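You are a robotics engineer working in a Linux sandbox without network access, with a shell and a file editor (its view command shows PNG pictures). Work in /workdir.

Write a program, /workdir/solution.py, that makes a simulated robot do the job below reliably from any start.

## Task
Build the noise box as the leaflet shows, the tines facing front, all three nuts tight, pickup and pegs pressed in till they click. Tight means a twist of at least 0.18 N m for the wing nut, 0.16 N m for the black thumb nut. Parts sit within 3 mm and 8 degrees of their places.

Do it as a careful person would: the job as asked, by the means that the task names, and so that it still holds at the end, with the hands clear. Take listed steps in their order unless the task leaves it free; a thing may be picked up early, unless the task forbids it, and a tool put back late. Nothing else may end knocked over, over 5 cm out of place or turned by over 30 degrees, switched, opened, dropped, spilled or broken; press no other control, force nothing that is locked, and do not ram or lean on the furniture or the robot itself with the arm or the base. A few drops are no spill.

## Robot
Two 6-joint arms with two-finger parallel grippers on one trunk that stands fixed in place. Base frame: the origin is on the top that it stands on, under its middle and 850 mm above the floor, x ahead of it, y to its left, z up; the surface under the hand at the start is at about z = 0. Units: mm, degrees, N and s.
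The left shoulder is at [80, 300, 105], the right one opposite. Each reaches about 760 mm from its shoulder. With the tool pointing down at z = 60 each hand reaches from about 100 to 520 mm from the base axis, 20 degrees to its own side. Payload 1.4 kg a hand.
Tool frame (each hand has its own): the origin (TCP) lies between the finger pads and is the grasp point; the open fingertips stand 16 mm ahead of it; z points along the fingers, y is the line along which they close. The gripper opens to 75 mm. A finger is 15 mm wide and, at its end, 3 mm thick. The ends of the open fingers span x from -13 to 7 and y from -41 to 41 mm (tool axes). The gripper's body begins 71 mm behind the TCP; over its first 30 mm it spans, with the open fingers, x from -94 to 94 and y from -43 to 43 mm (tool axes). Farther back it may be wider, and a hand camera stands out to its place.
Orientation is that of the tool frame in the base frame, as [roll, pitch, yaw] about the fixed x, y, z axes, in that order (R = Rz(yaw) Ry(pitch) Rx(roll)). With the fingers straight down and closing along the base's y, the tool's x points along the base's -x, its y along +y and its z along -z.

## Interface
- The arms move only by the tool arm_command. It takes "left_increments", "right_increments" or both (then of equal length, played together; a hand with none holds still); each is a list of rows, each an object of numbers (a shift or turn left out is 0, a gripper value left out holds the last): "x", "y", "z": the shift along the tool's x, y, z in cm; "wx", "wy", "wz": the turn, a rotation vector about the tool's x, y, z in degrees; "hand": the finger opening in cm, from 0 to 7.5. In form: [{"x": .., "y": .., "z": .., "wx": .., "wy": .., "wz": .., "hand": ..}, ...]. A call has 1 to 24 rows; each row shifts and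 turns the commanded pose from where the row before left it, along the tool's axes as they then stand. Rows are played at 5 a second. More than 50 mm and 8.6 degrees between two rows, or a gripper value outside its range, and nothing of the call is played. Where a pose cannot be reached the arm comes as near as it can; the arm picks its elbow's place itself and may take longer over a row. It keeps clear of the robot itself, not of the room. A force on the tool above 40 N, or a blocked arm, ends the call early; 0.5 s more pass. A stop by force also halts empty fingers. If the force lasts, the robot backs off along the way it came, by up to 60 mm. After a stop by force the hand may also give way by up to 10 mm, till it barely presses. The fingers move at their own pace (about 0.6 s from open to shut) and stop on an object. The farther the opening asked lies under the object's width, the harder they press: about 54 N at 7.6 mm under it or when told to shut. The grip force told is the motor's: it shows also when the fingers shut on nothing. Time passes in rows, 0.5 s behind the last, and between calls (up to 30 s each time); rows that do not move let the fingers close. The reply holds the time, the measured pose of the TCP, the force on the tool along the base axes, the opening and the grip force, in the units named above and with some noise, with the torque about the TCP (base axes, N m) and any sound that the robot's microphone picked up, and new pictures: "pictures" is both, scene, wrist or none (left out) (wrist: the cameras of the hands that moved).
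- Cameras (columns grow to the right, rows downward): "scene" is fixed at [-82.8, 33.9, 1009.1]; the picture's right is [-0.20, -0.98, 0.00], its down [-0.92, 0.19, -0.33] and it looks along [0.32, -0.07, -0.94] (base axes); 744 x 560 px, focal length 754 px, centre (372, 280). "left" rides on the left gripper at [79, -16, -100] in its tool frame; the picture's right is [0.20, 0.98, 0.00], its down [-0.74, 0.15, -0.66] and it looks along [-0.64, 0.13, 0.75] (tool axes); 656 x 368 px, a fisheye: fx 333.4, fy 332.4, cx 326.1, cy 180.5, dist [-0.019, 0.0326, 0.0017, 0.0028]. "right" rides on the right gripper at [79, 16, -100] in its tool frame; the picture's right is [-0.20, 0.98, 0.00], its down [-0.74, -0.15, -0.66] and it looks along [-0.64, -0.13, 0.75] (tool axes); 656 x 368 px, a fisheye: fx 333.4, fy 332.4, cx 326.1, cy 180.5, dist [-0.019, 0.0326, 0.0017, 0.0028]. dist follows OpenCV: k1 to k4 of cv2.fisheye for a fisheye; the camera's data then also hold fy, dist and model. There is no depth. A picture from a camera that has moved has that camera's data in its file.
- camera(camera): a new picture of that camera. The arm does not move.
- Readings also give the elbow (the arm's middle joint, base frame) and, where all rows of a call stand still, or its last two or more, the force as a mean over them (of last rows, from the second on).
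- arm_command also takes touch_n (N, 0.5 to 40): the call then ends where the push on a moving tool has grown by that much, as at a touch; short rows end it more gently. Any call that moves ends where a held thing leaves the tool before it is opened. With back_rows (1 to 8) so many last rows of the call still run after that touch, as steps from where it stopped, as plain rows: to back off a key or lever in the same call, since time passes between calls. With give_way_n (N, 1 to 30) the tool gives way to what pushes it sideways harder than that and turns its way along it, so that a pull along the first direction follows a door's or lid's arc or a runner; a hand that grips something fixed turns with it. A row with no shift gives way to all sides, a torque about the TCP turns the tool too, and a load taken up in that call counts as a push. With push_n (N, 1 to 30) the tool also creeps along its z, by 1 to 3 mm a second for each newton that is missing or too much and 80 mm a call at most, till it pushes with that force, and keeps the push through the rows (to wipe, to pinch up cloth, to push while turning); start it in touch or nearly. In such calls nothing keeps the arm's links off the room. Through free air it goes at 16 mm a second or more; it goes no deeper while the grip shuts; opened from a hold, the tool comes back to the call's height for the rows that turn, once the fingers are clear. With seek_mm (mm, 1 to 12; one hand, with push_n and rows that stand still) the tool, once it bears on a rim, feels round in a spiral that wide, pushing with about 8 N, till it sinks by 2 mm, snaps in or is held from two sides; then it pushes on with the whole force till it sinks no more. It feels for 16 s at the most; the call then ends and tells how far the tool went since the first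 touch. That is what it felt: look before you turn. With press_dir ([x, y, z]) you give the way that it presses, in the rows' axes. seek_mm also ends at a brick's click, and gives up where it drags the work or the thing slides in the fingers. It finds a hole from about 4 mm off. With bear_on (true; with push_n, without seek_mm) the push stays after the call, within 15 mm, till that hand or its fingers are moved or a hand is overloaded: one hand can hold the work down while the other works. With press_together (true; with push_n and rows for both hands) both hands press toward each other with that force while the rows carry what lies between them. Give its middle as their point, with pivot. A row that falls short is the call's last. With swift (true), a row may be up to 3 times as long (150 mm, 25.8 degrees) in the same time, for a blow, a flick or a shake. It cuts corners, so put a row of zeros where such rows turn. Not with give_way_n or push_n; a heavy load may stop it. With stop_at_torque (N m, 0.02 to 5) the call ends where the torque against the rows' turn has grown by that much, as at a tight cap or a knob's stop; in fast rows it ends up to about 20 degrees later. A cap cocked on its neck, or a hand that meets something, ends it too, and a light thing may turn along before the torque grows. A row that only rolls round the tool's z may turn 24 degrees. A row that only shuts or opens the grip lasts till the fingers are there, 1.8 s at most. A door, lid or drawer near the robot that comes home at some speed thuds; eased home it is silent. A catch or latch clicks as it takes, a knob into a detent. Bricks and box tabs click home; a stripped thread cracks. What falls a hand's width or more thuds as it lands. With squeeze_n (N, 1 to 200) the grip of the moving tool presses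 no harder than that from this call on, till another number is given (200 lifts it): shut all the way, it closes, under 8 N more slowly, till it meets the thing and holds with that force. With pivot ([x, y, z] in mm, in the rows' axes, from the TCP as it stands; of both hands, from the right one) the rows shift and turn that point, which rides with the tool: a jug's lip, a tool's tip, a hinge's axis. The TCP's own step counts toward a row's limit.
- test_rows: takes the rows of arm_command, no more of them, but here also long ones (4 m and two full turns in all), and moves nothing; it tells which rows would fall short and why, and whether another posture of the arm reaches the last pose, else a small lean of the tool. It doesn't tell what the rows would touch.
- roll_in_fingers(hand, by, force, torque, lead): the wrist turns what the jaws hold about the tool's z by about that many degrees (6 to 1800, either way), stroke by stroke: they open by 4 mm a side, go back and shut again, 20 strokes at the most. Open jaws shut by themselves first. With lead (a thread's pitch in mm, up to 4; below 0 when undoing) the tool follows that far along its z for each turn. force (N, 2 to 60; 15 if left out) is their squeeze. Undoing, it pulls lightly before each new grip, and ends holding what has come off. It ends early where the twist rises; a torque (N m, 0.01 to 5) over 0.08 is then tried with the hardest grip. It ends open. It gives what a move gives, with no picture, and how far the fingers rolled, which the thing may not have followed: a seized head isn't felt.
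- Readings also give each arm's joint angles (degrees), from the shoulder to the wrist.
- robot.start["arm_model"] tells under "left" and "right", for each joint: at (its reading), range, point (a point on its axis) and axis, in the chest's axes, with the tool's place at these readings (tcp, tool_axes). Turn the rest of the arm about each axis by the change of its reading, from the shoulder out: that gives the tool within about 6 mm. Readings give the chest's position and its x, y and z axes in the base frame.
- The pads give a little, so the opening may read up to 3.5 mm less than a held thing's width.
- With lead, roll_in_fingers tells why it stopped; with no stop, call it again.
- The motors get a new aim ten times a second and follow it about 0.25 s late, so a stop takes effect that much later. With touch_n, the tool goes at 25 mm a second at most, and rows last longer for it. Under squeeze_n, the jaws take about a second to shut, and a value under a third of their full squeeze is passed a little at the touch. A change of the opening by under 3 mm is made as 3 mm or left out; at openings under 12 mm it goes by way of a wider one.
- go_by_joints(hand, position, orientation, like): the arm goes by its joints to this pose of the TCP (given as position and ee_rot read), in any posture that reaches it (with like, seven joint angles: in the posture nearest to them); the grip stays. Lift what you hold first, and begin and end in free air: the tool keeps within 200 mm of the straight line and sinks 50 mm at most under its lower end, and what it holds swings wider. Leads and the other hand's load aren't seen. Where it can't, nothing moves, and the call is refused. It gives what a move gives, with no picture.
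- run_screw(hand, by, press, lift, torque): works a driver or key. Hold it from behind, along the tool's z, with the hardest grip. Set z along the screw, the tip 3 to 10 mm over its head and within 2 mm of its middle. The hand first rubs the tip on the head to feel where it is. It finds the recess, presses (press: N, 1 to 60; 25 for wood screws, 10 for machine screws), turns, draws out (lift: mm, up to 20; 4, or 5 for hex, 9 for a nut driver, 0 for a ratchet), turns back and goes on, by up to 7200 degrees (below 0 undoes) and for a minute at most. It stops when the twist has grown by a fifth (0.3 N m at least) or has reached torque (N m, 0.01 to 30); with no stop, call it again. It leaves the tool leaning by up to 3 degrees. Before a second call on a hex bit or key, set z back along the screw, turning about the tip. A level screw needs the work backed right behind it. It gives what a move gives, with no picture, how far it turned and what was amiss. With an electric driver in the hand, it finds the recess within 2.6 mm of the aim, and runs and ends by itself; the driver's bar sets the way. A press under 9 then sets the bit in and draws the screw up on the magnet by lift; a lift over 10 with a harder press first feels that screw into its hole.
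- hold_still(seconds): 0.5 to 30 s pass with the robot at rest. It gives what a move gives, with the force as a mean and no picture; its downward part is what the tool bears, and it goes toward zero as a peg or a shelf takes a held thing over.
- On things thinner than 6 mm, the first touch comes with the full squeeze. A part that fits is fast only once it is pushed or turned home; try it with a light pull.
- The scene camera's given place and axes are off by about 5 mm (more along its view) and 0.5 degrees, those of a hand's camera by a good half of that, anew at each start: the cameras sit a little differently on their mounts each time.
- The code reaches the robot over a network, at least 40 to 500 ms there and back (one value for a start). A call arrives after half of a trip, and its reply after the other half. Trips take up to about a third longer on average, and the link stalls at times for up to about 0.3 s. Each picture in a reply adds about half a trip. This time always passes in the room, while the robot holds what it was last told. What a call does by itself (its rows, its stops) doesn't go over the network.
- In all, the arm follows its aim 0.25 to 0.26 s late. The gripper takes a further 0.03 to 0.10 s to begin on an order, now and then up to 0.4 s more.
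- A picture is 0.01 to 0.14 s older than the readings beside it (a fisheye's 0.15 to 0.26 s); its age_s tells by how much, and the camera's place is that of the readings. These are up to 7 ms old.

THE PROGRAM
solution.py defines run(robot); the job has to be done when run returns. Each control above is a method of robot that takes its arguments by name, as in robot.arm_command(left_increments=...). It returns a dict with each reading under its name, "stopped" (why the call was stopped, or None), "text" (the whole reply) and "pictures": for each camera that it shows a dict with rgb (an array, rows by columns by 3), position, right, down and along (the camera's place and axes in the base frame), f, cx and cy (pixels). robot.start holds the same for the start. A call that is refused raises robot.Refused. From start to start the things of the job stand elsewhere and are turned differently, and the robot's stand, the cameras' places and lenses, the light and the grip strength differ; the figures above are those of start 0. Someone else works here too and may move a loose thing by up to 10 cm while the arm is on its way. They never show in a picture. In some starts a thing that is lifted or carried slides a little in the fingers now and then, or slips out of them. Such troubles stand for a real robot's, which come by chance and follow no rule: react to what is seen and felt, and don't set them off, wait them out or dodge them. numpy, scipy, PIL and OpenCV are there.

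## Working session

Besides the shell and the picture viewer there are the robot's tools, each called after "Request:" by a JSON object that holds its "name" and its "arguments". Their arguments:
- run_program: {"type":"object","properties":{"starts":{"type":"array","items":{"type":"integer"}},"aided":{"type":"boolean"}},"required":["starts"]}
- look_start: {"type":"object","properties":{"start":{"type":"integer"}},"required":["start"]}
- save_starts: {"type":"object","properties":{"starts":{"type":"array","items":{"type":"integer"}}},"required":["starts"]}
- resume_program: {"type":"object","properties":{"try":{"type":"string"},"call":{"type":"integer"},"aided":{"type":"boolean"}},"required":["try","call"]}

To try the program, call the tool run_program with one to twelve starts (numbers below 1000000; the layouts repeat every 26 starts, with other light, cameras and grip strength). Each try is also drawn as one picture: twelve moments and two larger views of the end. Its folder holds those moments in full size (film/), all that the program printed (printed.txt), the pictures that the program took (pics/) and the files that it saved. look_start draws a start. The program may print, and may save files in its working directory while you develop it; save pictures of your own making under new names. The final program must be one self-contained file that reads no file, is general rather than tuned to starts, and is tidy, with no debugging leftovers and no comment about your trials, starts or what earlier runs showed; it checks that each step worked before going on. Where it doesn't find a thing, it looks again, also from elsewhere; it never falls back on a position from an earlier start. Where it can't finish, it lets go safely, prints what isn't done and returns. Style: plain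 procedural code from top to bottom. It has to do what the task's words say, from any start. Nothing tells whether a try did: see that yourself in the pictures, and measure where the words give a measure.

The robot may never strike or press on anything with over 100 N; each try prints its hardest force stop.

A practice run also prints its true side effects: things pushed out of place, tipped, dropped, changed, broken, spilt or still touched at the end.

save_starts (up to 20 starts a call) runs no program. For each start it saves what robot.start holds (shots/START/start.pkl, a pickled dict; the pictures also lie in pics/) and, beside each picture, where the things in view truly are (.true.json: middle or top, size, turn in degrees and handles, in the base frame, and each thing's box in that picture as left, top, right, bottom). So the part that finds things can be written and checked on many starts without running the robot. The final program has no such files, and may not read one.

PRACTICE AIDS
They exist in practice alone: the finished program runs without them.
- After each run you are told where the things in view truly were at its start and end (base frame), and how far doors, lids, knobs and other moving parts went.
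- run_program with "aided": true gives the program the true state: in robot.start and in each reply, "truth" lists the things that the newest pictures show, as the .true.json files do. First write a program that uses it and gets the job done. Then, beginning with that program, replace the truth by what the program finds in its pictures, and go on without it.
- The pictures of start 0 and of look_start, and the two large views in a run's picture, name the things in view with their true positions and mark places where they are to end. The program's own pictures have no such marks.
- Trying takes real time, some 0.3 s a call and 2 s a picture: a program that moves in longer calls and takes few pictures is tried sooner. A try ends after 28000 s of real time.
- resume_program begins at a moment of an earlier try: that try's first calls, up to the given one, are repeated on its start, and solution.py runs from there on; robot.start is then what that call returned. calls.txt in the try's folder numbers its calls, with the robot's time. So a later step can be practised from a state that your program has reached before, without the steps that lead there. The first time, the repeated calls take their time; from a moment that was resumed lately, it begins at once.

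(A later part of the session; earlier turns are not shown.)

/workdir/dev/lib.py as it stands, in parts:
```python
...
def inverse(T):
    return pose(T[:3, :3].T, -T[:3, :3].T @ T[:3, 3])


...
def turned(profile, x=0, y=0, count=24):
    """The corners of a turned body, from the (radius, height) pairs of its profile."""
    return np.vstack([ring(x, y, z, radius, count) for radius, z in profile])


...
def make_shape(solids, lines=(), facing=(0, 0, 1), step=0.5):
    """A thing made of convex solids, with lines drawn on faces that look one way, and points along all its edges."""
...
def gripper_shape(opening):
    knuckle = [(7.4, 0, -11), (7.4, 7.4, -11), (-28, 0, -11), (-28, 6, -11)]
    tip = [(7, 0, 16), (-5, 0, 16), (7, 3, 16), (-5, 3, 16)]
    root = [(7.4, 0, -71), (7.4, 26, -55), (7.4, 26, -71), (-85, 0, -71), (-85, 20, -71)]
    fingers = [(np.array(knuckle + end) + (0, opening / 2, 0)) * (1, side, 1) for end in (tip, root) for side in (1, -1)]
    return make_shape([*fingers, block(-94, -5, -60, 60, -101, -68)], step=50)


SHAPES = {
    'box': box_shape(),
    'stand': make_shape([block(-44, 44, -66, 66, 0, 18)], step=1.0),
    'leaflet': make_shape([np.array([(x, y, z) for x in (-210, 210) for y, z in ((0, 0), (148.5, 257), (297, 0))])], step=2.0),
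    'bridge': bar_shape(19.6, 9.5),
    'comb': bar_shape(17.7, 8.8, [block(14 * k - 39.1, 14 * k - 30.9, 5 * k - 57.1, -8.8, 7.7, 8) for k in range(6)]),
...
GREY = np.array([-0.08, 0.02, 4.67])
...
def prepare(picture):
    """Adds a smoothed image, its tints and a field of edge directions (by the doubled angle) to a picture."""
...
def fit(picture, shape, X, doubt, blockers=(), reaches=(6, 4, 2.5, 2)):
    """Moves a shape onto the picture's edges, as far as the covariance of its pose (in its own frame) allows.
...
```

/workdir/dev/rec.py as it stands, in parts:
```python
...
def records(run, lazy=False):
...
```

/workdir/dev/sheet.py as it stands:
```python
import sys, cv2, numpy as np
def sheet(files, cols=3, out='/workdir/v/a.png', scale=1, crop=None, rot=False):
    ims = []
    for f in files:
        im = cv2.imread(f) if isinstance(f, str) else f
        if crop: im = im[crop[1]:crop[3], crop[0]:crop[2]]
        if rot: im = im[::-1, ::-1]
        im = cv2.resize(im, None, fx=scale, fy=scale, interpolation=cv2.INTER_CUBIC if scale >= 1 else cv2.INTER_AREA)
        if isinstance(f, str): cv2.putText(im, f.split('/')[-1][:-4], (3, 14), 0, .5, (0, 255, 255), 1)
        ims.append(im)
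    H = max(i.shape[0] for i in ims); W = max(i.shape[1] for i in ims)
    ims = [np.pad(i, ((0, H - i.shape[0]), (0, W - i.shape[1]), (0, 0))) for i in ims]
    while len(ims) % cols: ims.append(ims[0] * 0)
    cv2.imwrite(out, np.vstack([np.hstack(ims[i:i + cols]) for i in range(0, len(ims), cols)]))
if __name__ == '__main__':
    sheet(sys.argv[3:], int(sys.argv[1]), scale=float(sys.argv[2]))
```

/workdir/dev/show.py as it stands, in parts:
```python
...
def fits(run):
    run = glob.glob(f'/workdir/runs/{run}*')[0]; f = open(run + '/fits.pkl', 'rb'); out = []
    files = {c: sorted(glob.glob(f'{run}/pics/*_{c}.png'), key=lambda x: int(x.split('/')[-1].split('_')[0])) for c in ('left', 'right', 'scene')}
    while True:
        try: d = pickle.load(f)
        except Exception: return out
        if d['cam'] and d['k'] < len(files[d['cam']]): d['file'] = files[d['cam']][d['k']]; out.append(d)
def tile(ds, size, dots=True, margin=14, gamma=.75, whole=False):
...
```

View /workdir/v/a.png

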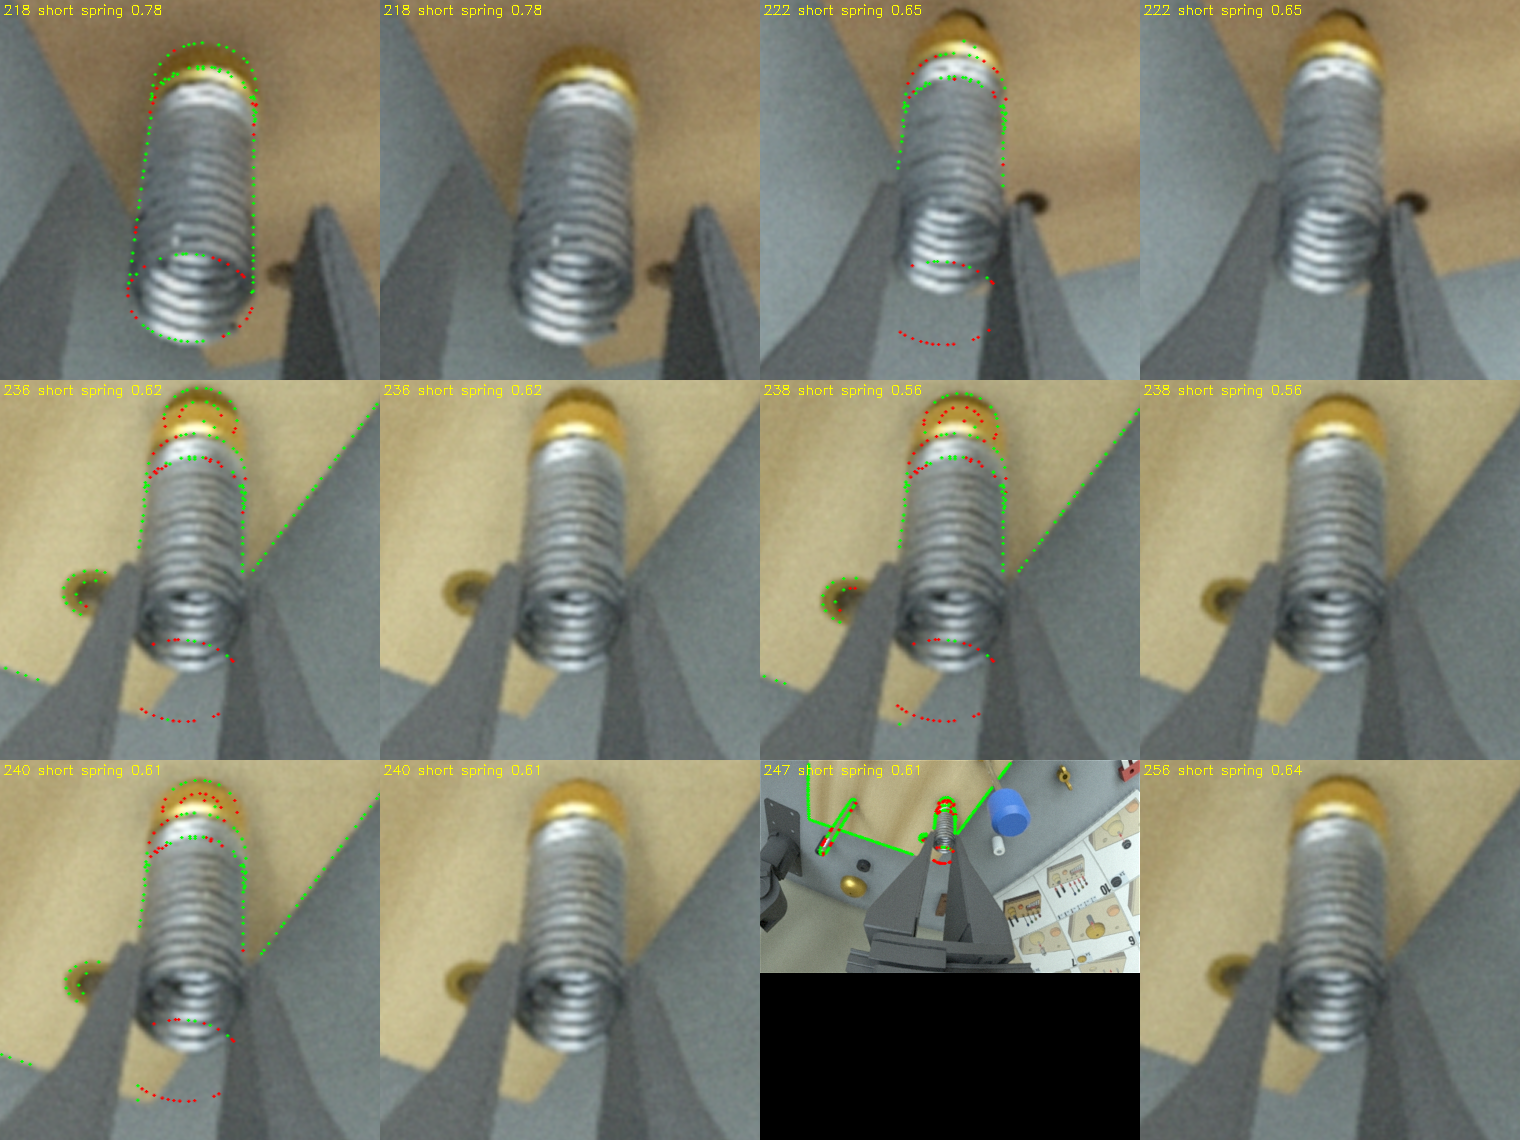

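```bash
cd /workdir/dev && cat > m1.py <<'E'
"""refit saved fits with other shapes"""
from tru import *
from show import fits, tile, sheet
from rec import records
import sys
def pics(run):
    meta={}
    for r in records(run):
        for c,p in r[2]['pictures'].items(): meta[p['file']]=p
    return meta
def load(run,name,held=None,step=1):
    M=pics(run); out=[]; last={}
    for d in fits(run):
        if d['name']==name and not d['quiet'] and (held is None or d['held']==held):
            if d['n'] not in last or d['share']>last[d['n']]['share']: last[d['n']]=d
    for d in list(last.values())[::step]:
        p=dict(prepare(dict(M[d['file']],rgb=cv2.imread(d['file'])[:,:,::-1].copy())),camera=d['cam'],table=GREY)
        d['blockers']=[(SHAPES[o],inverse(d['C'])@T) for o,T in d['layout'].items() if o!=name]+[(gripper_shape(d['opening']),inverse(d['seat']))]
        d['pic']=p; out.append(d)
    return out
def score(D,shape,doubt=(1,1,1,.5,.5,.1)):
    S=[]
    for d in D:
        f=fit(d['pic'],shape,d['pose'],np.diag(np.square(doubt)),d['blockers'],(4,2.5,2)); S.append(f['share']); d['new']=f
    return np.mean(S)
def view(D,cols=4,size=380):
    sheet([tile([dict(d,pixels=d['new']['edge']['pixels'],found=d['new']['edge'].get('found'),share=d['new']['share'])],size) for d in D],cols)
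if __name__=='__main__':
    D=[d for s in (4,6,11,20) for d in load(f'025_start{s}','short spring',False)]+[d for s in (6,11,20) for d in load(f'025_start{s}','short spring',True,2)]
    print(len(D))
    def spring(top,rc,zc,r,dt,cham=0): return make_shape([turned([(rc,12),(rc,zc-cham),(rc-cham,zc)] if cham else [(rc,12),(rc,zc)]),turned([(r,zc),(r,top+dt)]),turned([(3.5,0),(3.5,12)])])
    base=dict(rc=8.5,zc=19,r=8.0,dt=0,cham=0)
    for k,vals in dict(rc=(8.2,8.5,8.8,9.1),zc=(17,18,19,20,21),r=(7.6,7.8,8,8.2,8.4),dt=(-1,0,1,2),cham=(0,1,1.5)).items():
        print(k,[(v,round(score(D,spring(60,**dict(base,**{k:v}))),3)) for v in vals])
E
python3 m1.py | sed 's/np.float64//g'
```

```text
32
rc [(8.2, (0.774)), (8.5, (0.768)), (8.8, (0.715)), (9.1, (0.618))]
zc [(17, (0.644)), (18, (0.746)), (19, (0.768)), (20, (0.695)), (21, (0.719))]
r [(7.6, (0.671)), (7.8, (0.736)), (8, (0.768)), (8.2, (0.771)), (8.4, (0.745))]
dt [(-1, (0.762)), (0, (0.768)), (1, (0.724)), (2, (0.689))]
cham [(0, (0.768)), (1, (0.772)), (1.5, (0.763))]
```

```bash
cd /workdir; wc -l src/*.py; cat src/a_geometry.py src/b_shapes.py src/c_parts.py
```

```text
  168 src/a_geometry.py
   45 src/b_shapes.py
  134 src/c_parts.py
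  155 src/d_vision.py
  117 src/e_belief.py
  154 src/f_motion.py
  236 src/g_planning.py
  167 src/h_finding.py
  109 src/i_seeing.py
  390 src/j_steps.py
   87 src/k_run.py
 1762 total
"""Builds the noise box with two soft arms, guided by the cameras on the hands.

Lengths are in mm and angles in degrees. A pose is a 4 x 4 matrix. "Read" poses are those that the motors report;
all other poses are true ones, from a model of the arms that is corrected with every picture.
"""
import itertools
import re

import cv2
import numpy as np
from scipy.linalg import block_diag
from scipy.spatial import ConvexHull
from scipy.spatial.distance import cdist
from scipy.spatial.transform import Rotation

# ---------------------------------------------------------------- poses

def rx(a):
    c, s = np.cos(np.radians(a)), np.sin(np.radians(a))
    return np.array([[1, 0, 0], [0, c, -s], [0, s, c]])


def ry(a):
    c, s = np.cos(np.radians(a)), np.sin(np.radians(a))
    return np.array([[c, 0, s], [0, 1, 0], [-s, 0, c]])


def rz(a):
    c, s = np.cos(np.radians(a)), np.sin(np.radians(a))
    return np.array([[c, -s, 0], [s, c, 0], [0, 0, 1]])


def pose(R=np.eye(3), p=(0, 0, 0)):
    T = np.eye(4)
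    T[:3, :3], T[:3, 3] = R, p
    return T


def shift(x, y, z):
    return pose(p=(x, y, z))


def inverse(T):
    return pose(T[:3, :3].T, -T[:3, :3].T @ T[:3, 3])


def place(T, points):
    return np.asarray(points) @ T[:3, :3].T + T[:3, 3]


def twist(v):
    """The pose of a shift v[:3] and a rotation vector v[3:]."""
    return pose(cv2.Rodrigues(np.radians(v[3:6]))[0], v[:3])


def untwist(T):
    return np.r_[T[:3, 3], Rotation.from_matrix(T[:3, :3]).as_rotvec(degrees=True)]


def gap(A, B):
    """The shift and turn from pose A to pose B, along the base axes."""
    return untwist(pose(B[:3, :3] @ A[:3, :3].T, B[:3, 3] - A[:3, 3]))


def yaw_of(T):
    return np.degrees(np.arctan2(T[1, 0], T[0, 0]))


def wrap(angle, period=360):
    return (angle + period / 2) % period - period / 2


def length(v):
    return np.linalg.norm(v, axis=-1)


# ---------------------------------------------------------------- arm kinematics

SIDE = {'left': 1.0, 'right': -1.0}
JOINT_LOW = np.array([-148.0, -88, 2, -88, 2, -118])
JOINT_HIGH = np.array([173.0, 118, 175, 88, 178, 118])
JOINT_AXIS = (2, 1, 1, 1, 0, 2)
LINK_MASSES = ((1, 1.3, (0, 0, 132)), (2, 1.0, (122, 0, 50)), (3, 0.45, (10, 0, -50)), (4, 0.4, (0, 0, -15)),
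               (5, 0.7, (-10, 0, -90)))


def link_poses(hand, q):
    """The poses of the six links and of the tool."""
    s = SIDE[hand]
    steps = (pose(rz(-s * q[0]), (60, 300 * s, 0)), pose(ry(q[1]), (20, 0, 105)), pose(ry(q[2] - 90), (0, 0, 264)),
             pose(ry(q[3] - 90), (245, 0, 60)), pose(rx(s * (q[4] - 90)), (0, 0, -74)), pose(rz(s * q[5])),
             pose(ry(180), (-44, 0, -166.2)))
    return np.array(list(itertools.accumulate(steps, np.matmul)))


def joint_axes(hand, links):
    s = SIDE[hand]
    return links[range(6), :3, JOINT_AXIS] * np.array([-s, 1, 1, 1, s, s])[:, None]


def jacobian(hand, links, point):
    """How a point that rides on the tool shifts, and the tool turns, for a degree of each joint."""
    axes = joint_axes(hand, links)
    return np.hstack([np.radians(np.cross(axes, point - links[:6, :3, 3])), axes]).T


def gravity_torques(hand, q):
    links = link_poses(hand, q)
    axes, torques = joint_axes(hand, links), np.zeros(6)
    for link, mass, centre in LINK_MASSES:
        arm = place(links[link], centre) - links[:link + 1, :3, 3]
        torques[:link + 1] += (axes[:link + 1, 1] * arm[:, 0] - axes[:link + 1, 0] * arm[:, 1]) * mass * 0.00981
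    return torques


def solve_joints(hand, T):
    """The joint angles at which the tool is read at T, elbow up; None beyond the arm's length."""
    s = SIDE[hand]
    wrist = T @ inverse(pose(ry(180), (-44, 0, -166.2)))
    x, y, z = wrist[:3, 3] - (60, 300 * s, 105)
    azimuth = np.degrees(np.arctan2(y, x))
    pitch, lean, roll = Rotation.from_matrix(rz(-azimuth) @ wrist[:3, :3]).as_euler('YXZ', degrees=True)
    out, up = np.hypot(x, y) - 20 + 74 * np.sin(np.radians(pitch)), z + 74 * np.cos(np.radians(pitch))
    span, forearm = np.hypot(out, up), np.hypot(245, 60)
    if not 60 < span < 264 + forearm - 4:
        return None
    shoulder = np.arctan2(out, up) - np.arccos((264 ** 2 + span ** 2 - forearm ** 2) / (2 * 264 * span))
    slope = np.degrees(np.arctan2(60, 245) - np.arctan2(up - 264 * np.cos(shoulder), out - 264 * np.sin(shoulder)))
    shoulder = np.degrees(shoulder)
    return np.array([-s * azimuth, shoulder, slope - shoulder + 90, pitch - slope + 90, 90 + s * lean, s * roll])


# ---------------------------------------------------------------- cameras

def project(picture, points):
    """The pixels of points in the camera's frame."""
    x, y, z = np.moveaxis(points, -1, 0)
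    if 'dist' in picture:
        r = np.hypot(x, y) + 1e-6
        angle, k = np.arctan2(r, z), picture['dist']
        a2 = np.minimum(angle * angle, 2.5)
        scale = angle * (1 + a2 * (k[0] + a2 * (k[1] + a2 * (k[2] + a2 * k[3])))) / r
    else:
        scale = 1 / np.maximum(z, 1e-3)
    return np.stack([picture['cx'] + picture['f'] * scale * x,
                     picture['cy'] + picture.get('fy', picture['f']) * scale * y], -1)


def rays(picture, pixels):
    """The directions of pixels in the camera's frame."""
    x = (pixels[..., 0] - picture['cx']) / picture['f']
    y = (pixels[..., 1] - picture['cy']) / picture.get('fy', picture['f'])
    r = np.hypot(x, y) + 1e-9
    angle = np.arctan(r)
    if 'dist' in picture:
        k = picture['dist']
        for _ in range(8):
            a2 = angle * angle
            angle = r / (1 + a2 * (k[0] + a2 * (k[1] + a2 * (k[2] + a2 * k[3]))))
    return np.stack([np.sin(angle) * x / r, np.sin(angle) * y / r, np.cos(angle)], -1)


def sample(image, pixels):
    """The image's values at an array of pixels (two axes of them); zero outside."""
    pixels = pixels.astype(np.float32)
    return cv2.remap(image, pixels[..., 0], pixels[..., 1], cv2.INTER_LINEAR)


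# ---------------------------------------------------------------- shapes

def block(x0, x1, y0, y1, z0, z1):
    return np.array(list(itertools.product((x0, x1), (y0, y1), (z0, z1))), float)


def ring(x, y, z, radius, count=24):
    a = np.arange(count) * 2 * np.pi / count
    return np.stack([x + radius * np.cos(a), y + radius * np.sin(a), np.full(count, float(z))], 1)


def turned(profile, x=0, y=0, count=24):
    """The corners of a turned body, from the (radius, height) pairs of its profile."""
    return np.vstack([ring(x, y, z, radius, count) for radius, z in profile])


def circle(x, y, z, radius):
    return ring(x, y, z, radius, 48)[np.arange(49) % 48]


def make_shape(solids, lines=(), facing=(0, 0, 1), step=0.5):
    """A thing made of convex solids, with lines drawn on faces that look one way, and points along all its edges."""
    planes, edges = [], []
    for corners in solids:
        hull = ConvexHull(corners)
        faces = hull.equations
        planes.append(faces[np.unique(faces.round(4), axis=0, return_index=True)[1]])
        for i, k in itertools.product(range(len(faces)), range(3)):
            j = hull.neighbors[i, k]
            bend = faces[i, :3] @ faces[j, :3]
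            if j > i and bend < 0.9999:
                edges.append(np.r_[corners[np.delete(hull.simplices[i], k)].ravel(), faces[i, :3], faces[j, :3],
                                   bend < 0.6])
    for line in lines:
        edges += [np.r_[a, b, facing, facing, 1] for a, b in zip(line, line[1:])]
    edges = np.array(edges)
    span = edges[:, 3:6] - edges[:, :3]
    counts = np.ceil(length(span) / step).astype(int)
    which = np.repeat(np.arange(len(edges)), counts)
    fraction = np.concatenate([(np.arange(n) + 0.5) / n for n in counts])
    return {'solids': solids, 'planes': planes, 'points': edges[which, :3] + fraction[:, None] * span[which],
            'steps': (span / counts[:, None])[which], 'face_a': edges[which, 6:9], 'face_b': edges[which, 9:12],
            'crease': edges[which, 12] > 0, 'rank': np.arange(len(which)) * 0.618034 % 1}


# ---------------------------------------------------------------- the kit and the room

# The box's frame lies on its top, with x to the right and y to the back. A part's frame lies under its middle.
BOX_TOP, STUD_TIP, POST_TIP = 43.0, 27.5, 67.0
STUDS, POST, RECESS = ((-98, -12), (-38, -12)), (86, -28), (14, -30)
SOCKETS = {'red peg': -108, 'yellow peg': -74, 'green peg': -40, 'blue peg': -6, 'short spring': 52, 'long spring': 100}
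SOCKET_ROW = 54
PEG_LENGTHS = {'red peg': 58, 'yellow peg': 74, 'green peg': 90, 'blue peg': 106, 'short spring': 60, 'long spring': 88}
STAND_HOLES = {'red peg': (-22, -44), 'green peg': (22, -44), 'blue peg': (-22, 0), 'short spring': (22, 0),
               'long spring': (-22, 44), 'yellow peg': (22, 44)}
TIPS = shift(1, 0, 16)
WING = ((7, 0.5), (15.6, 8.3), (15.9, 14), (13.1, 16.6), (9.3, 15.5), (5.7, 8.5))


def box_shape():
    bolts = [turned([(2.9, 0), (2.9, tip - 2.8), (1.7, tip)], *spot, 16)
             for spot, tip in zip((*STUDS, POST), (STUD_TIP, STUD_TIP, POST_TIP))]
    marks = [circle(x, SOCKET_ROW, 0, radius) for x in SOCKETS.values() for radius in ((5.6, 2.8), (6.6, 3.85))[x > 0]]
    return make_shape([block(-130, 130, -80, 80, -15, 0), block(-129.7, 129.7, -79.7, 79.7, -40, -15), *bolts],
                      [circle(*RECESS, 0, 17.17), *marks], step=1.0)


def round_shape(profile, hole, marks=(), count=32):
    rings = [(hole, profile[-1][1]), *marks]
    return make_shape([turned(profile, count=count)], [circle(0, 0, z, radius) for radius, z in rings])


def sleeve_shape(top):
    return round_shape([(6.6, 0), (7.1, 0.6), (7.1, top - 0.6), (6.6, top)], 3.1, [(6.6, top)])


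def bar_shape(width, height, extras=()):
    return make_shape([block(-43.8, 43.8, -width / 2, width / 2, 0, height), *extras],
                      [circle(x, 0, height, 3.35) for x in (-30, 30)])


def wing_nut_shape():
    wings = [np.array([(side * x, y, z) for x, z in WING for y in (-1.5, 1.5)]) for side in (1, -1)]
    return make_shape([turned([(6.9, 0), (6.6, 8.7)]), *wings], [circle(0, 0, 8.7, 3.1)])


def peg_shape(name):
    top = PEG_LENGTHS[name]
    if 'spring' in name:
        return make_shape([turned([(8.2, 12), (8.2, 19)]), turned([(7.8, 19), (7.8, top)]), turned([(3.5, 0), (3.5, 12)])])
    return make_shape([turned([(5.9, top - 15.7), (7.5, top - 14), (7.5, top - 2), (5.3, top + 0.2)]),
                       turned([(1.5, 25), (1.5, top - 15.7)], count=12), turned([(6.5, 12), (6.5, 22.7), (3.3, 25)]),
                       turned([(2.5, 0), (2.5, 12)], count=12)])


def finger_edges(opening):
    edge = np.array([(7.1, 22.9, -47.85), (7.35, 7.4, -11.4), (6.9, 2.8, 16), (6.9, 0, 16), (-4.9, 0, 15.9),
                     (-23.7, 0.4, -5.85), (-46.3, 2.1, -30.85)])
    return make_shape([], [(edge + (0, opening / 2, 0)) * (1, side, 1) for side in (1, -1)], (0, 0, -1))


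def gripper_shape(opening):
    knuckle = [(7.4, 0, -11), (7.4, 7.4, -11), (-28, 0, -11), (-28, 6, -11)]
    tip = [(7, 0, 16), (-5, 0, 16), (7, 3, 16), (-5, 3, 16)]
    root = [(7.4, 0, -71), (7.4, 26, -55), (7.4, 26, -71), (-85, 0, -71), (-85, 20, -71)]
    fingers = [(np.array(knuckle + end) + (0, opening / 2, 0)) * (1, side, 1) for end in (tip, root) for side in (1, -1)]
    return make_shape([*fingers, block(-94, -5, -60, 60, -101, -68)], step=50)


SHAPES = {
    'box': box_shape(),
    'stand': make_shape([block(-44, 44, -66, 66, 0, 18)], step=1.0),
    'leaflet': make_shape([np.array([(x, y, z) for x in (-210, 210) for y, z in ((0, 0), (148.5, 257), (297, 0))])], step=2.0),
    'bridge': bar_shape(19.6, 9.5),
    'comb': bar_shape(17.7, 8.8, [block(14 * k - 39.1, 14 * k - 30.9, 5 * k - 57.1, -8.8, 7.7, 8) for k in range(6)]),
    'left wing nut': wing_nut_shape(),
    'right wing nut': wing_nut_shape(),
    'pickup': round_shape([(16.8, 0), (17, 18.7), (15, 20.8)], 15),
    'black sleeve': sleeve_shape(30),
    'large bell': round_shape([(28, 0), (28, 8.2), (26.9, 13), (23.7, 18.5), (17.1, 22.5), (7, 24.1)], 3.3, count=48),
    'white sleeve': sleeve_shape(22),
    'small bell': round_shape([(22, 0), (22, 8.9), (19.7, 12), (15.6, 16), (12.4, 18.5), (6.8, 20)], 3.3, [(22, 8.9)], 48),
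    'thumb nut': round_shape([(11.7, 0), (11.7, 9.9)], 3.1),
    **{name: peg_shape(name) for name in PEG_LENGTHS},
}

# The colours of each thing; the first one is that of its first solid.
PAINTS = {
    'box': ('wood', 'walnut'), 'stand': ('wood', 'walnut'), 'leaflet': ('white', 'wood'), 'bridge': ('walnut',),
    'comb': ('red', 'white'), 'left wing nut': ('brass',), 'right wing nut': ('brass',), 'pickup': ('orange',),
    'black sleeve': ('black',), 'large bell': ('brass',), 'white sleeve': ('white',), 'small bell': ('brass',),
    'thumb nut': ('black',), 'short spring': ('brass', 'white'), 'long spring': ('brass', 'white'),
    **{colour + ' peg': (colour, 'brass') for colour in ('red', 'yellow', 'green', 'blue')},
}

# After what turn about its upright axis a thing looks the same again; those not named are round.
PERIODS = {'box': 360, 'stand': 180, 'leaflet': 360, 'bridge': 180, 'comb': 360, 'left wing nut': 180, 'right wing nut': 180}

# The things that may topple, and how long they are.
SLIM = {'black sleeve': 30, 'white sleeve': 22, **PEG_LENGTHS}

# Where each part ends in the box's frame, in the leaflet's order.
SEATS = {
    'bridge': (-68, -12, 0), 'comb': (-68, -12, 10), 'left wing nut': (*STUDS[0], 19), 'right wing nut': (*STUDS[1], 19),
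    'pickup': (*RECESS, -10), 'black sleeve': (*POST, 0), 'large bell': (*POST, 9), 'white sleeve': (*POST, 33),
    'small bell': (*POST, 38), 'thumb nut': (*POST, 58), **{name: (x, SOCKET_ROW, -12) for name, x in SOCKETS.items()},
}

PRESSED = ('pickup', *SOCKETS)

# Where the fingertips hold each part, in its own frame, and how wide it is there.
GRIPS = {
    'bridge': ((0, 0, 3), 20), 'comb': ((-7, -19, 2.5), 56), 'left wing nut': ((0, 0, 2), 13.4),
    'right wing nut': ((0, 0, 2), 13.4), 'pickup': ((0, 0, 13.5), 33.6), 'black sleeve': ((0, 0, 14), 14),
    'large bell': ((0, 0, 3), 56), 'white sleeve': ((0, 0, 8), 14), 'small bell': ((0, 0, 3), 44),
    'thumb nut': ((0, 0, 3), 23.6), **{name: ((0, 0, top - 17), 15) for name, top in PEG_LENGTHS.items()},
}

# How far up inside a bell its hole begins.
CROWNS = {'large bell': 21, 'small bell': 17}

ROOM = make_shape([block(-300, 900, -520, -425, 0, 900), block(690, 800, -500, 800, 0, 900), block(430, 800, 350, 700, 0, 300),
                   turned([(55, 0), (55, 60)]), turned([(35, 0), (35, 900)])], step=100)

things = {}
mounted = {}
racked = set(STAND_HOLES)
clicked = set()
fallen = set()


def layout():
    """The pose of every thing that is known and is not in a hand."""
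    if 'box' not in belief['rest']:
        return dict(things)
    box = landmark('box')
    return {'box': box, **things, **{name: box @ T for name, T in mounted.items()}}
```

```bash
cd /workdir; cat src/d_vision.py src/e_belief.py
```

```text
# ---------------------------------------------------------------- fitting shapes to pictures

# A tint is log(red / green), log(blue / green) and log brightness. Colours are ranges of tints less that of the table.
GREY = np.array([-0.08, 0.02, 4.67])
COLOURS = {
    'brass': ((0.1, -3, -2), (0.4, -0.5, 2)), 'orange': ((0.42, -3, -2), (0.8, -0.4, 2)),
    'red': ((0.55, -0.36, -2), (3, 0.2, 2)), 'yellow': ((0.05, -3, -0.6), (0.4, -0.9, 2)),
    'green': ((-3, -1, -2), (-0.25, 0.1, 2)), 'blue': ((-3, 0.25, -2), (-0.1, 3, 2)),
    'walnut': ((0.15, -0.38, -3), (0.45, -0.05, -0.3)), 'wood': ((0.08, -0.6, -0.7), (0.38, -0.17, 2)),
    'black': ((-0.13, -0.15, -5), (0.13, 0.15, -0.55)), 'white': ((-0.1, -0.17, 0.22), (0.12, 0.1, 5)),
}


def prepare(picture):
    """Adds a smoothed image, its tints and a field of edge directions (by the doubled angle) to a picture."""
    image = cv2.GaussianBlur(np.asarray(picture['rgb'], np.float32), (0, 0), 0.6)
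    gx, gy = cv2.Sobel(image, -1, 1, 0, scale=0.125), cv2.Sobel(image, -1, 0, 1, scale=0.125)
    xx, yy, xy = (gx * gx).sum(-1), (gy * gy).sum(-1), (gx * gy).sum(-1)
    power = np.sqrt(xx + yy + 1e-3)
    field = np.dstack([xx - yy, 2 * xy]) / (power * (power + 5))[..., None]
    tints = cv2.transform(np.log(image + 8), np.array([[1, -1, 0], [0, -1, 1], [1 / 3, 1 / 3, 1 / 3]]))
    return dict(picture, image=image, field=field, tints=tints, paints={})


def paint(picture, colours):
    """How surely each pixel has one of these colours, from 0 to 1."""
    if colours not in picture['paints']:
        tints = picture['tints'] - picture['table']
        inside = [(np.minimum(tints - low, high - tints) / (0.08, 0.1, 0.25)).min(-1) for low, high in map(COLOURS.get, colours)]
        picture['paints'][colours] = np.clip(np.max(inside, 0) + 0.5, 0, 1).astype(np.float32)
    return picture['paints'][colours]


def in_frame(picture, pixels):
    return ((pixels > 3) & (pixels < np.array(picture['image'].shape[1::-1]) - 4)).all(1)


def hidden(solids, eye, points, grow):
    """Which points lie behind one of the solids (each given by its planes), as seen from the eye."""
    behind = np.zeros(len(points), bool)
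    for planes in solids:
        start = planes[:, :3] @ eye + planes[:, 3] - grow
        change = (points - eye) @ planes[:, :3].T
        crossing = -start / np.where(np.abs(change) < 1e-9, 1e-9, change)
        enter = np.where(change < 0, crossing, 0).max(1)
        leave = np.where(change >= 0, crossing, 1).min(1)
        behind |= np.maximum(enter, 0) < np.minimum(leave, 1)
    return behind


def outline(picture, shape, X, blockers=(), spacing=3.0):
    """The edge points of a shape at pose X (camera frame) that should show, with their normals in the picture.

    Blockers are (shape, pose) pairs that may stand in the way. The normals of the rim point outward."""
    eye = inverse(X)[:3, 3]
    sight = eye - shape['points']
    front_a, front_b = (shape['face_a'] * sight).sum(1) > 0, (shape['face_b'] * sight).sum(1) > 0
    seen = length(np.cross(shape['steps'], sight)) / length(sight) ** 2 * picture['f']
    k = np.flatnonzero(((front_a != front_b) | (front_a & shape['crease'])) & (shape['rank'] < seen / spacing))
    pixels = project(picture, place(X, shape['points'][k]))
    whole, k = k, k[in_frame(picture, pixels)]
    framed, k = len(k), k[~hidden(shape['planes'], eye, shape['points'][k], -0.08)]
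    in_front = len(k)
    short = shape['points'] + 3 * sight / length(sight)[:, None]
    for other, Y in blockers:
        k = k[~hidden(other['planes'], inverse(Y)[:3, 3], place(inverse(Y) @ X, short[k]), 1.0)]
    points, steps = shape['points'][k], shape['steps'][k]
    outward = np.cross(steps, sight[k])
    outward *= np.where((outward * (shape['face_a'][k] + shape['face_b'][k])).sum(1) < 0, -1, 1)[:, None]
    pixels = project(picture, place(X, points))
    along = project(picture, place(X, points + 0.1 * steps)) - pixels
    normals = along[:, ::-1] * (1, -1) / (length(along)[:, None] + 1e-12)
    aside = project(picture, place(X, points + 0.1 * outward / length(outward)[:, None])) - pixels
    normals *= np.where((normals * aside).sum(1) < 0, -1, 1)[:, None]
    return {'points': points, 'pixels': pixels, 'normals': normals, 'rim': front_a[k] != front_b[k],
            'shown': framed / max(len(whole), 1) * len(k) / max(in_front, 1)}


def agreement(field, pixels, normals):
    """How well the picture's edges at these pixels run across these normals, from -1 to 1."""
    found = sample(field, pixels)
    x, y = normals[..., 0], normals[..., 1]
    return found[..., 0] * (x * x - y * y) + found[..., 1] * 2 * x * y


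def contrast(mask, pixels, edge, width):
    """How much more of a mask lies just inside the rim of an outline at these pixels than just outside it."""
    rim, normals = pixels[:, edge['rim']], width * edge['normals'][edge['rim']]
    return (sample(mask, rim - normals) - sample(mask, rim + normals)).mean(1) if len(normals) else np.zeros(len(pixels))


def scan(picture, shape, starts, axes, span, blockers=(), mask=None):
    """Tries the shape on a grid of shifts along two axes, around each of some poses; gives the best pose."""
    scale = picture['f'] / length(starts[0][:3, 3])
    step = max(1.5 / scale, span / 9)
    field = cv2.GaussianBlur(picture['field'], (0, 0), 0.4 * step * scale)
    mask = None if mask is None else cv2.GaussianBlur(mask, (0, 0), 0.5 * step * scale)
    steps = np.arange(-int(span / step), int(span / step) + 1) * step
    grid = np.array(list(itertools.product(steps, steps))) @ axes
    best, best_pose = -np.inf, starts[0]
    for X in starts:
        edge = outline(picture, shape, X, blockers)
        edge = {key: edge[key][::1 + len(edge['points']) // 200] for key in ('points', 'normals', 'rim')}
        if len(edge['points']) >= 8:
            pixels = project(picture, (place(X, edge['points']) + grid[:, None]).astype(np.float32))
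            scores = agreement(field, pixels, edge['normals']).mean(1) - 0.01 * length(grid) / (span + step)
            if mask is not None:
                scores += 0.5 * contrast(mask, pixels, edge, max(2, step * scale))
            if scores.max() > best:
                best, best_pose = scores.max(), shift(*grid[scores.argmax()]) @ X
    return best_pose


def nearest_edges(picture, pixels, normals, reach):
    """For each point, how far along its normal the likeliest edge lies, and how clear that edge is."""
    offsets = np.arange(-reach - 1.5, reach + 1.6, 0.5)
    line = pixels[:, None] + offsets[:, None] * normals[:, None]
    aside = (normals[:, ::-1] * (1, -1))[:, None]
    profile = sum(sample(picture['image'], line + k * aside) for k in (-1, 0, 1)) / 3
    slope = length(profile[:, 4:] - profile[:, :-4])
    before, middle, after = slope[:, :-2], slope[:, 1:-1], slope[:, 2:]
    clear = middle / (middle + 12) * (agreement(picture['field'], line[:, 3:-3], normals[:, None]) > 0.1)
    clear *= (middle >= before) & (middle > after)
    rows = np.arange(len(pixels))
    k = (clear * np.exp(-0.7 * (offsets[3:-3] / reach) ** 2)).argmax(1)
    a, b, c = before[rows, k], middle[rows, k], after[rows, k]
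    return offsets[3:-3][k] + 0.25 * np.clip((a - c) / np.minimum(a - 2 * b + c, -1e-3), -2, 2), clear[rows, k]


def fit(picture, shape, X, doubt, blockers=(), reaches=(6, 4, 2.5, 2)):
    """Moves a shape onto the picture's edges, as far as the covariance of its pose (in its own frame) allows.

    Gives the pose, what the picture alone tells about it (an information matrix), and the share of its edges found."""
    prior = np.linalg.inv(block_diag(doubt, 0.25 ** 2))
    v, start = np.zeros(7), X
    for reach in reaches:
        edge = outline(picture, shape, X, blockers)
        points, pixels, normals = edge['points'], edge['pixels'], edge['normals']
        if len(points) < 12:
            return {'pose': X, 'information': np.zeros((6, 6)), 'share': 0.0, 'edge': edge}
        offsets, clear = nearest_edges(picture, pixels, normals, reach)
        push = np.stack([((project(picture, place(X, points + 0.01 * e)) - pixels) * normals).sum(1) / 0.01
                         for e in np.eye(3)], 1)
        J = np.c_[push, np.radians(np.cross(points, push)), edge['rim']]
        offsets += J[:, :6] @ v[:6]
        for width in np.maximum(reach / np.array([1.5, 2.5, 4]), 0.6):
            weights = (clear > 0.3) * clear / (1 + ((offsets - J @ v) / width) ** 2) ** 2 / width ** 2
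            information = J.T @ (J * weights[:, None])
            v = np.linalg.solve(information + prior, J.T @ (weights * offsets))
        X = start @ twist(v)
    found = (clear > 0.3) & (np.abs(offsets - J @ v) < 1)
    information = information[:6, :6] - np.outer(information[6, :6], information[6, :6]) / (information + prior)[6, 6]
    return {'pose': X, 'information': information, 'share': found.mean(), 'edge': dict(edge, found=found)}


# ---------------------------------------------------------------- where the hands truly are

# The belief is a Kalman filter. For each arm it holds the joints' offsets, their give under gravity, the camera's
# seat, the lean of the arm's base and a passing error of each joint; then x, y, z and yaw of the box and of one part.
ARM_MEAN = np.r_[np.zeros(6), 0.07, 0.07, 1.0, 1.0, np.zeros(14)]
PASSING = np.array([0.06, 0.05, 0.06, 0.08, 0.08, 0.08])
ARM_SPREAD = np.r_[np.full(6, 2.0), 0.1, 0.1, 1.0, 1.0, 2.5, 2.5, 5, 0.35, 0.35, 0.35, 0.5, 0.5, PASSING]
SLOT = {'left': np.arange(24), 'right': np.arange(24, 48), 'box': np.arange(48, 52), 'part': np.arange(52, 56)}
BACKLASH = np.array([0.14, 0, 0, 0.03, 0.04, 0.02])

belief = {}
arms = {}
session = {}


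def true_tool(hand, q=None, mean=None):
    """The tool's true pose at the joint readings q (by default the present ones)."""
    x = (belief['mean'] if mean is None else mean)[SLOT[hand]]
    q = arms[hand]['q'] if q is None else q
    give = np.r_[0, x[6:10], 0] * gravity_torques(hand, q)
    base = shift(60, 300 * SIDE[hand], 0)
    lean = base @ pose(rx(x[16]) @ ry(x[17])) @ inverse(base)
    return lean @ link_poses(hand, q + x[:6] + give + x[18:24] + arms[hand]['slack'])[-1]


def camera_seat(hand, mean=None):
    return arms[hand]['seat'] @ twist((belief['mean'] if mean is None else mean)[SLOT[hand]][10:16])


def true_camera(hand, mean=None):
    return true_tool(hand, None, mean) @ camera_seat(hand, mean)


def landmark(slot, mean=None):
    x, y, z, yaw = (belief['mean'] if mean is None else mean)[SLOT[slot]]
    return pose(rz(yaw), (x, y, z)) @ belief['rest'][slot]


def set_landmark(slot, T, spread):
    """Starts a landmark afresh at pose T."""
    k = SLOT[slot]
    belief['mean'][k], belief['rest'][slot] = (T[0, 3], T[1, 3], 0, 0), shift(-T[0, 3], -T[1, 3], 0) @ T
    belief['cov'][k, :], belief['cov'][:, k] = 0, 0
    belief['cov'][k, k] = np.square(spread)


def slopes(predict, mean, indices):
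    """A predicted pose, and how it changes (in its own frame) with the belief."""
    X, H = predict(mean), np.zeros((6, len(mean)))
    for k in indices:
        H[:, k] = untwist(inverse(X) @ predict(mean + 0.01 * (np.arange(len(mean)) == k))) / 0.01
    return X, H


def learn(predict, indices, found):
    """Corrects the belief with a pose that was found in a picture."""
    prior, mean = np.linalg.inv(belief['cov']), belief['mean']
    for _ in range(3):
        X, H = slopes(predict, mean, indices)
        pull = H.T @ found['information']
        cov = np.linalg.inv(prior + pull @ H)
        mean = mean + cov @ (pull @ untwist(inverse(X) @ found['pose']) + prior @ (belief['mean'] - mean))
    belief.update(mean=mean, cov=(cov + cov.T) / 2)


def joints_for(hand, T):
    """The joint readings at which the tool truly stands at T; None where the arm does not get there."""
    aim = T
    for _ in range(3):
        q = solve_joints(hand, aim)
        if q is None:
            return None
        aim = aim @ inverse(true_tool(hand, q)) @ T
    return q if (q > JOINT_LOW + 3).all() and (q < JOINT_HIGH - 3).all() else None


def read_joints(hand, reply):
    T = pose(Rotation.from_euler('xyz', reply[hand + '_ee_rot'], degrees=True).as_matrix(), reply[hand + '_position'])
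    q = np.array(reply[hand + '_joint angles'], float)[[0, 1, 3, 4, 5, 6]]
    links = link_poses(hand, q)
    weights = np.repeat([0.3, 0.9], 3)
    J = jacobian(hand, links, links[6, :3, 3]) * weights[:, None]
    return q + np.linalg.solve(J.T @ J + np.eye(6), J.T @ (gap(links[6], T) * weights)), T


def note(reply):
    """Takes over the readings of a reply."""
    for hand, arm in arms.items():
        q = read_joints(hand, reply)[0]
        moved = q - arm['q']
        arm.update(q=q, opening=reply[hand + '_opening'], slack=np.clip(arm['slack'] - moved, -BACKLASH, BACKLASH))
        keep, k = np.exp(-length(moved) / 20), SLOT[hand][18:]
        belief['mean'][k] *= keep
        belief['cov'][k, :] *= keep
        belief['cov'][:, k] *= keep
        belief['cov'][k, k] += (1 - keep ** 2) * PASSING ** 2
    session['reply'] = reply
    session['clicks'] += bool(re.search('heard:.*(snap|click)', reply.get('text', '')))
    return reply


def given_pose(picture):
    U, _, V = np.linalg.svd(np.array([picture['right'], picture['down'], picture['along']], float).T)
    return pose(U @ V, picture['position'])


def begin(robot):
    session.update(robot=robot, clicks=0, tried=[], scene=given_pose(robot.start['pictures']['scene']))
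    belief.update(mean=np.r_[ARM_MEAN, ARM_MEAN, np.zeros(8)], rest={},
                  cov=np.diag(np.r_[ARM_SPREAD, ARM_SPREAD, np.ones(8)] ** 2))
    for hand in SIDE:
        q, T = read_joints(hand, robot.start)
        arms[hand] = {'q': q, 'aim': q, 'slack': np.zeros(6), 'stick': np.zeros((2, 6)), 'load': None,
                      'seat': inverse(T) @ given_pose(robot.start['pictures'][hand])}
    note(robot.start)
```

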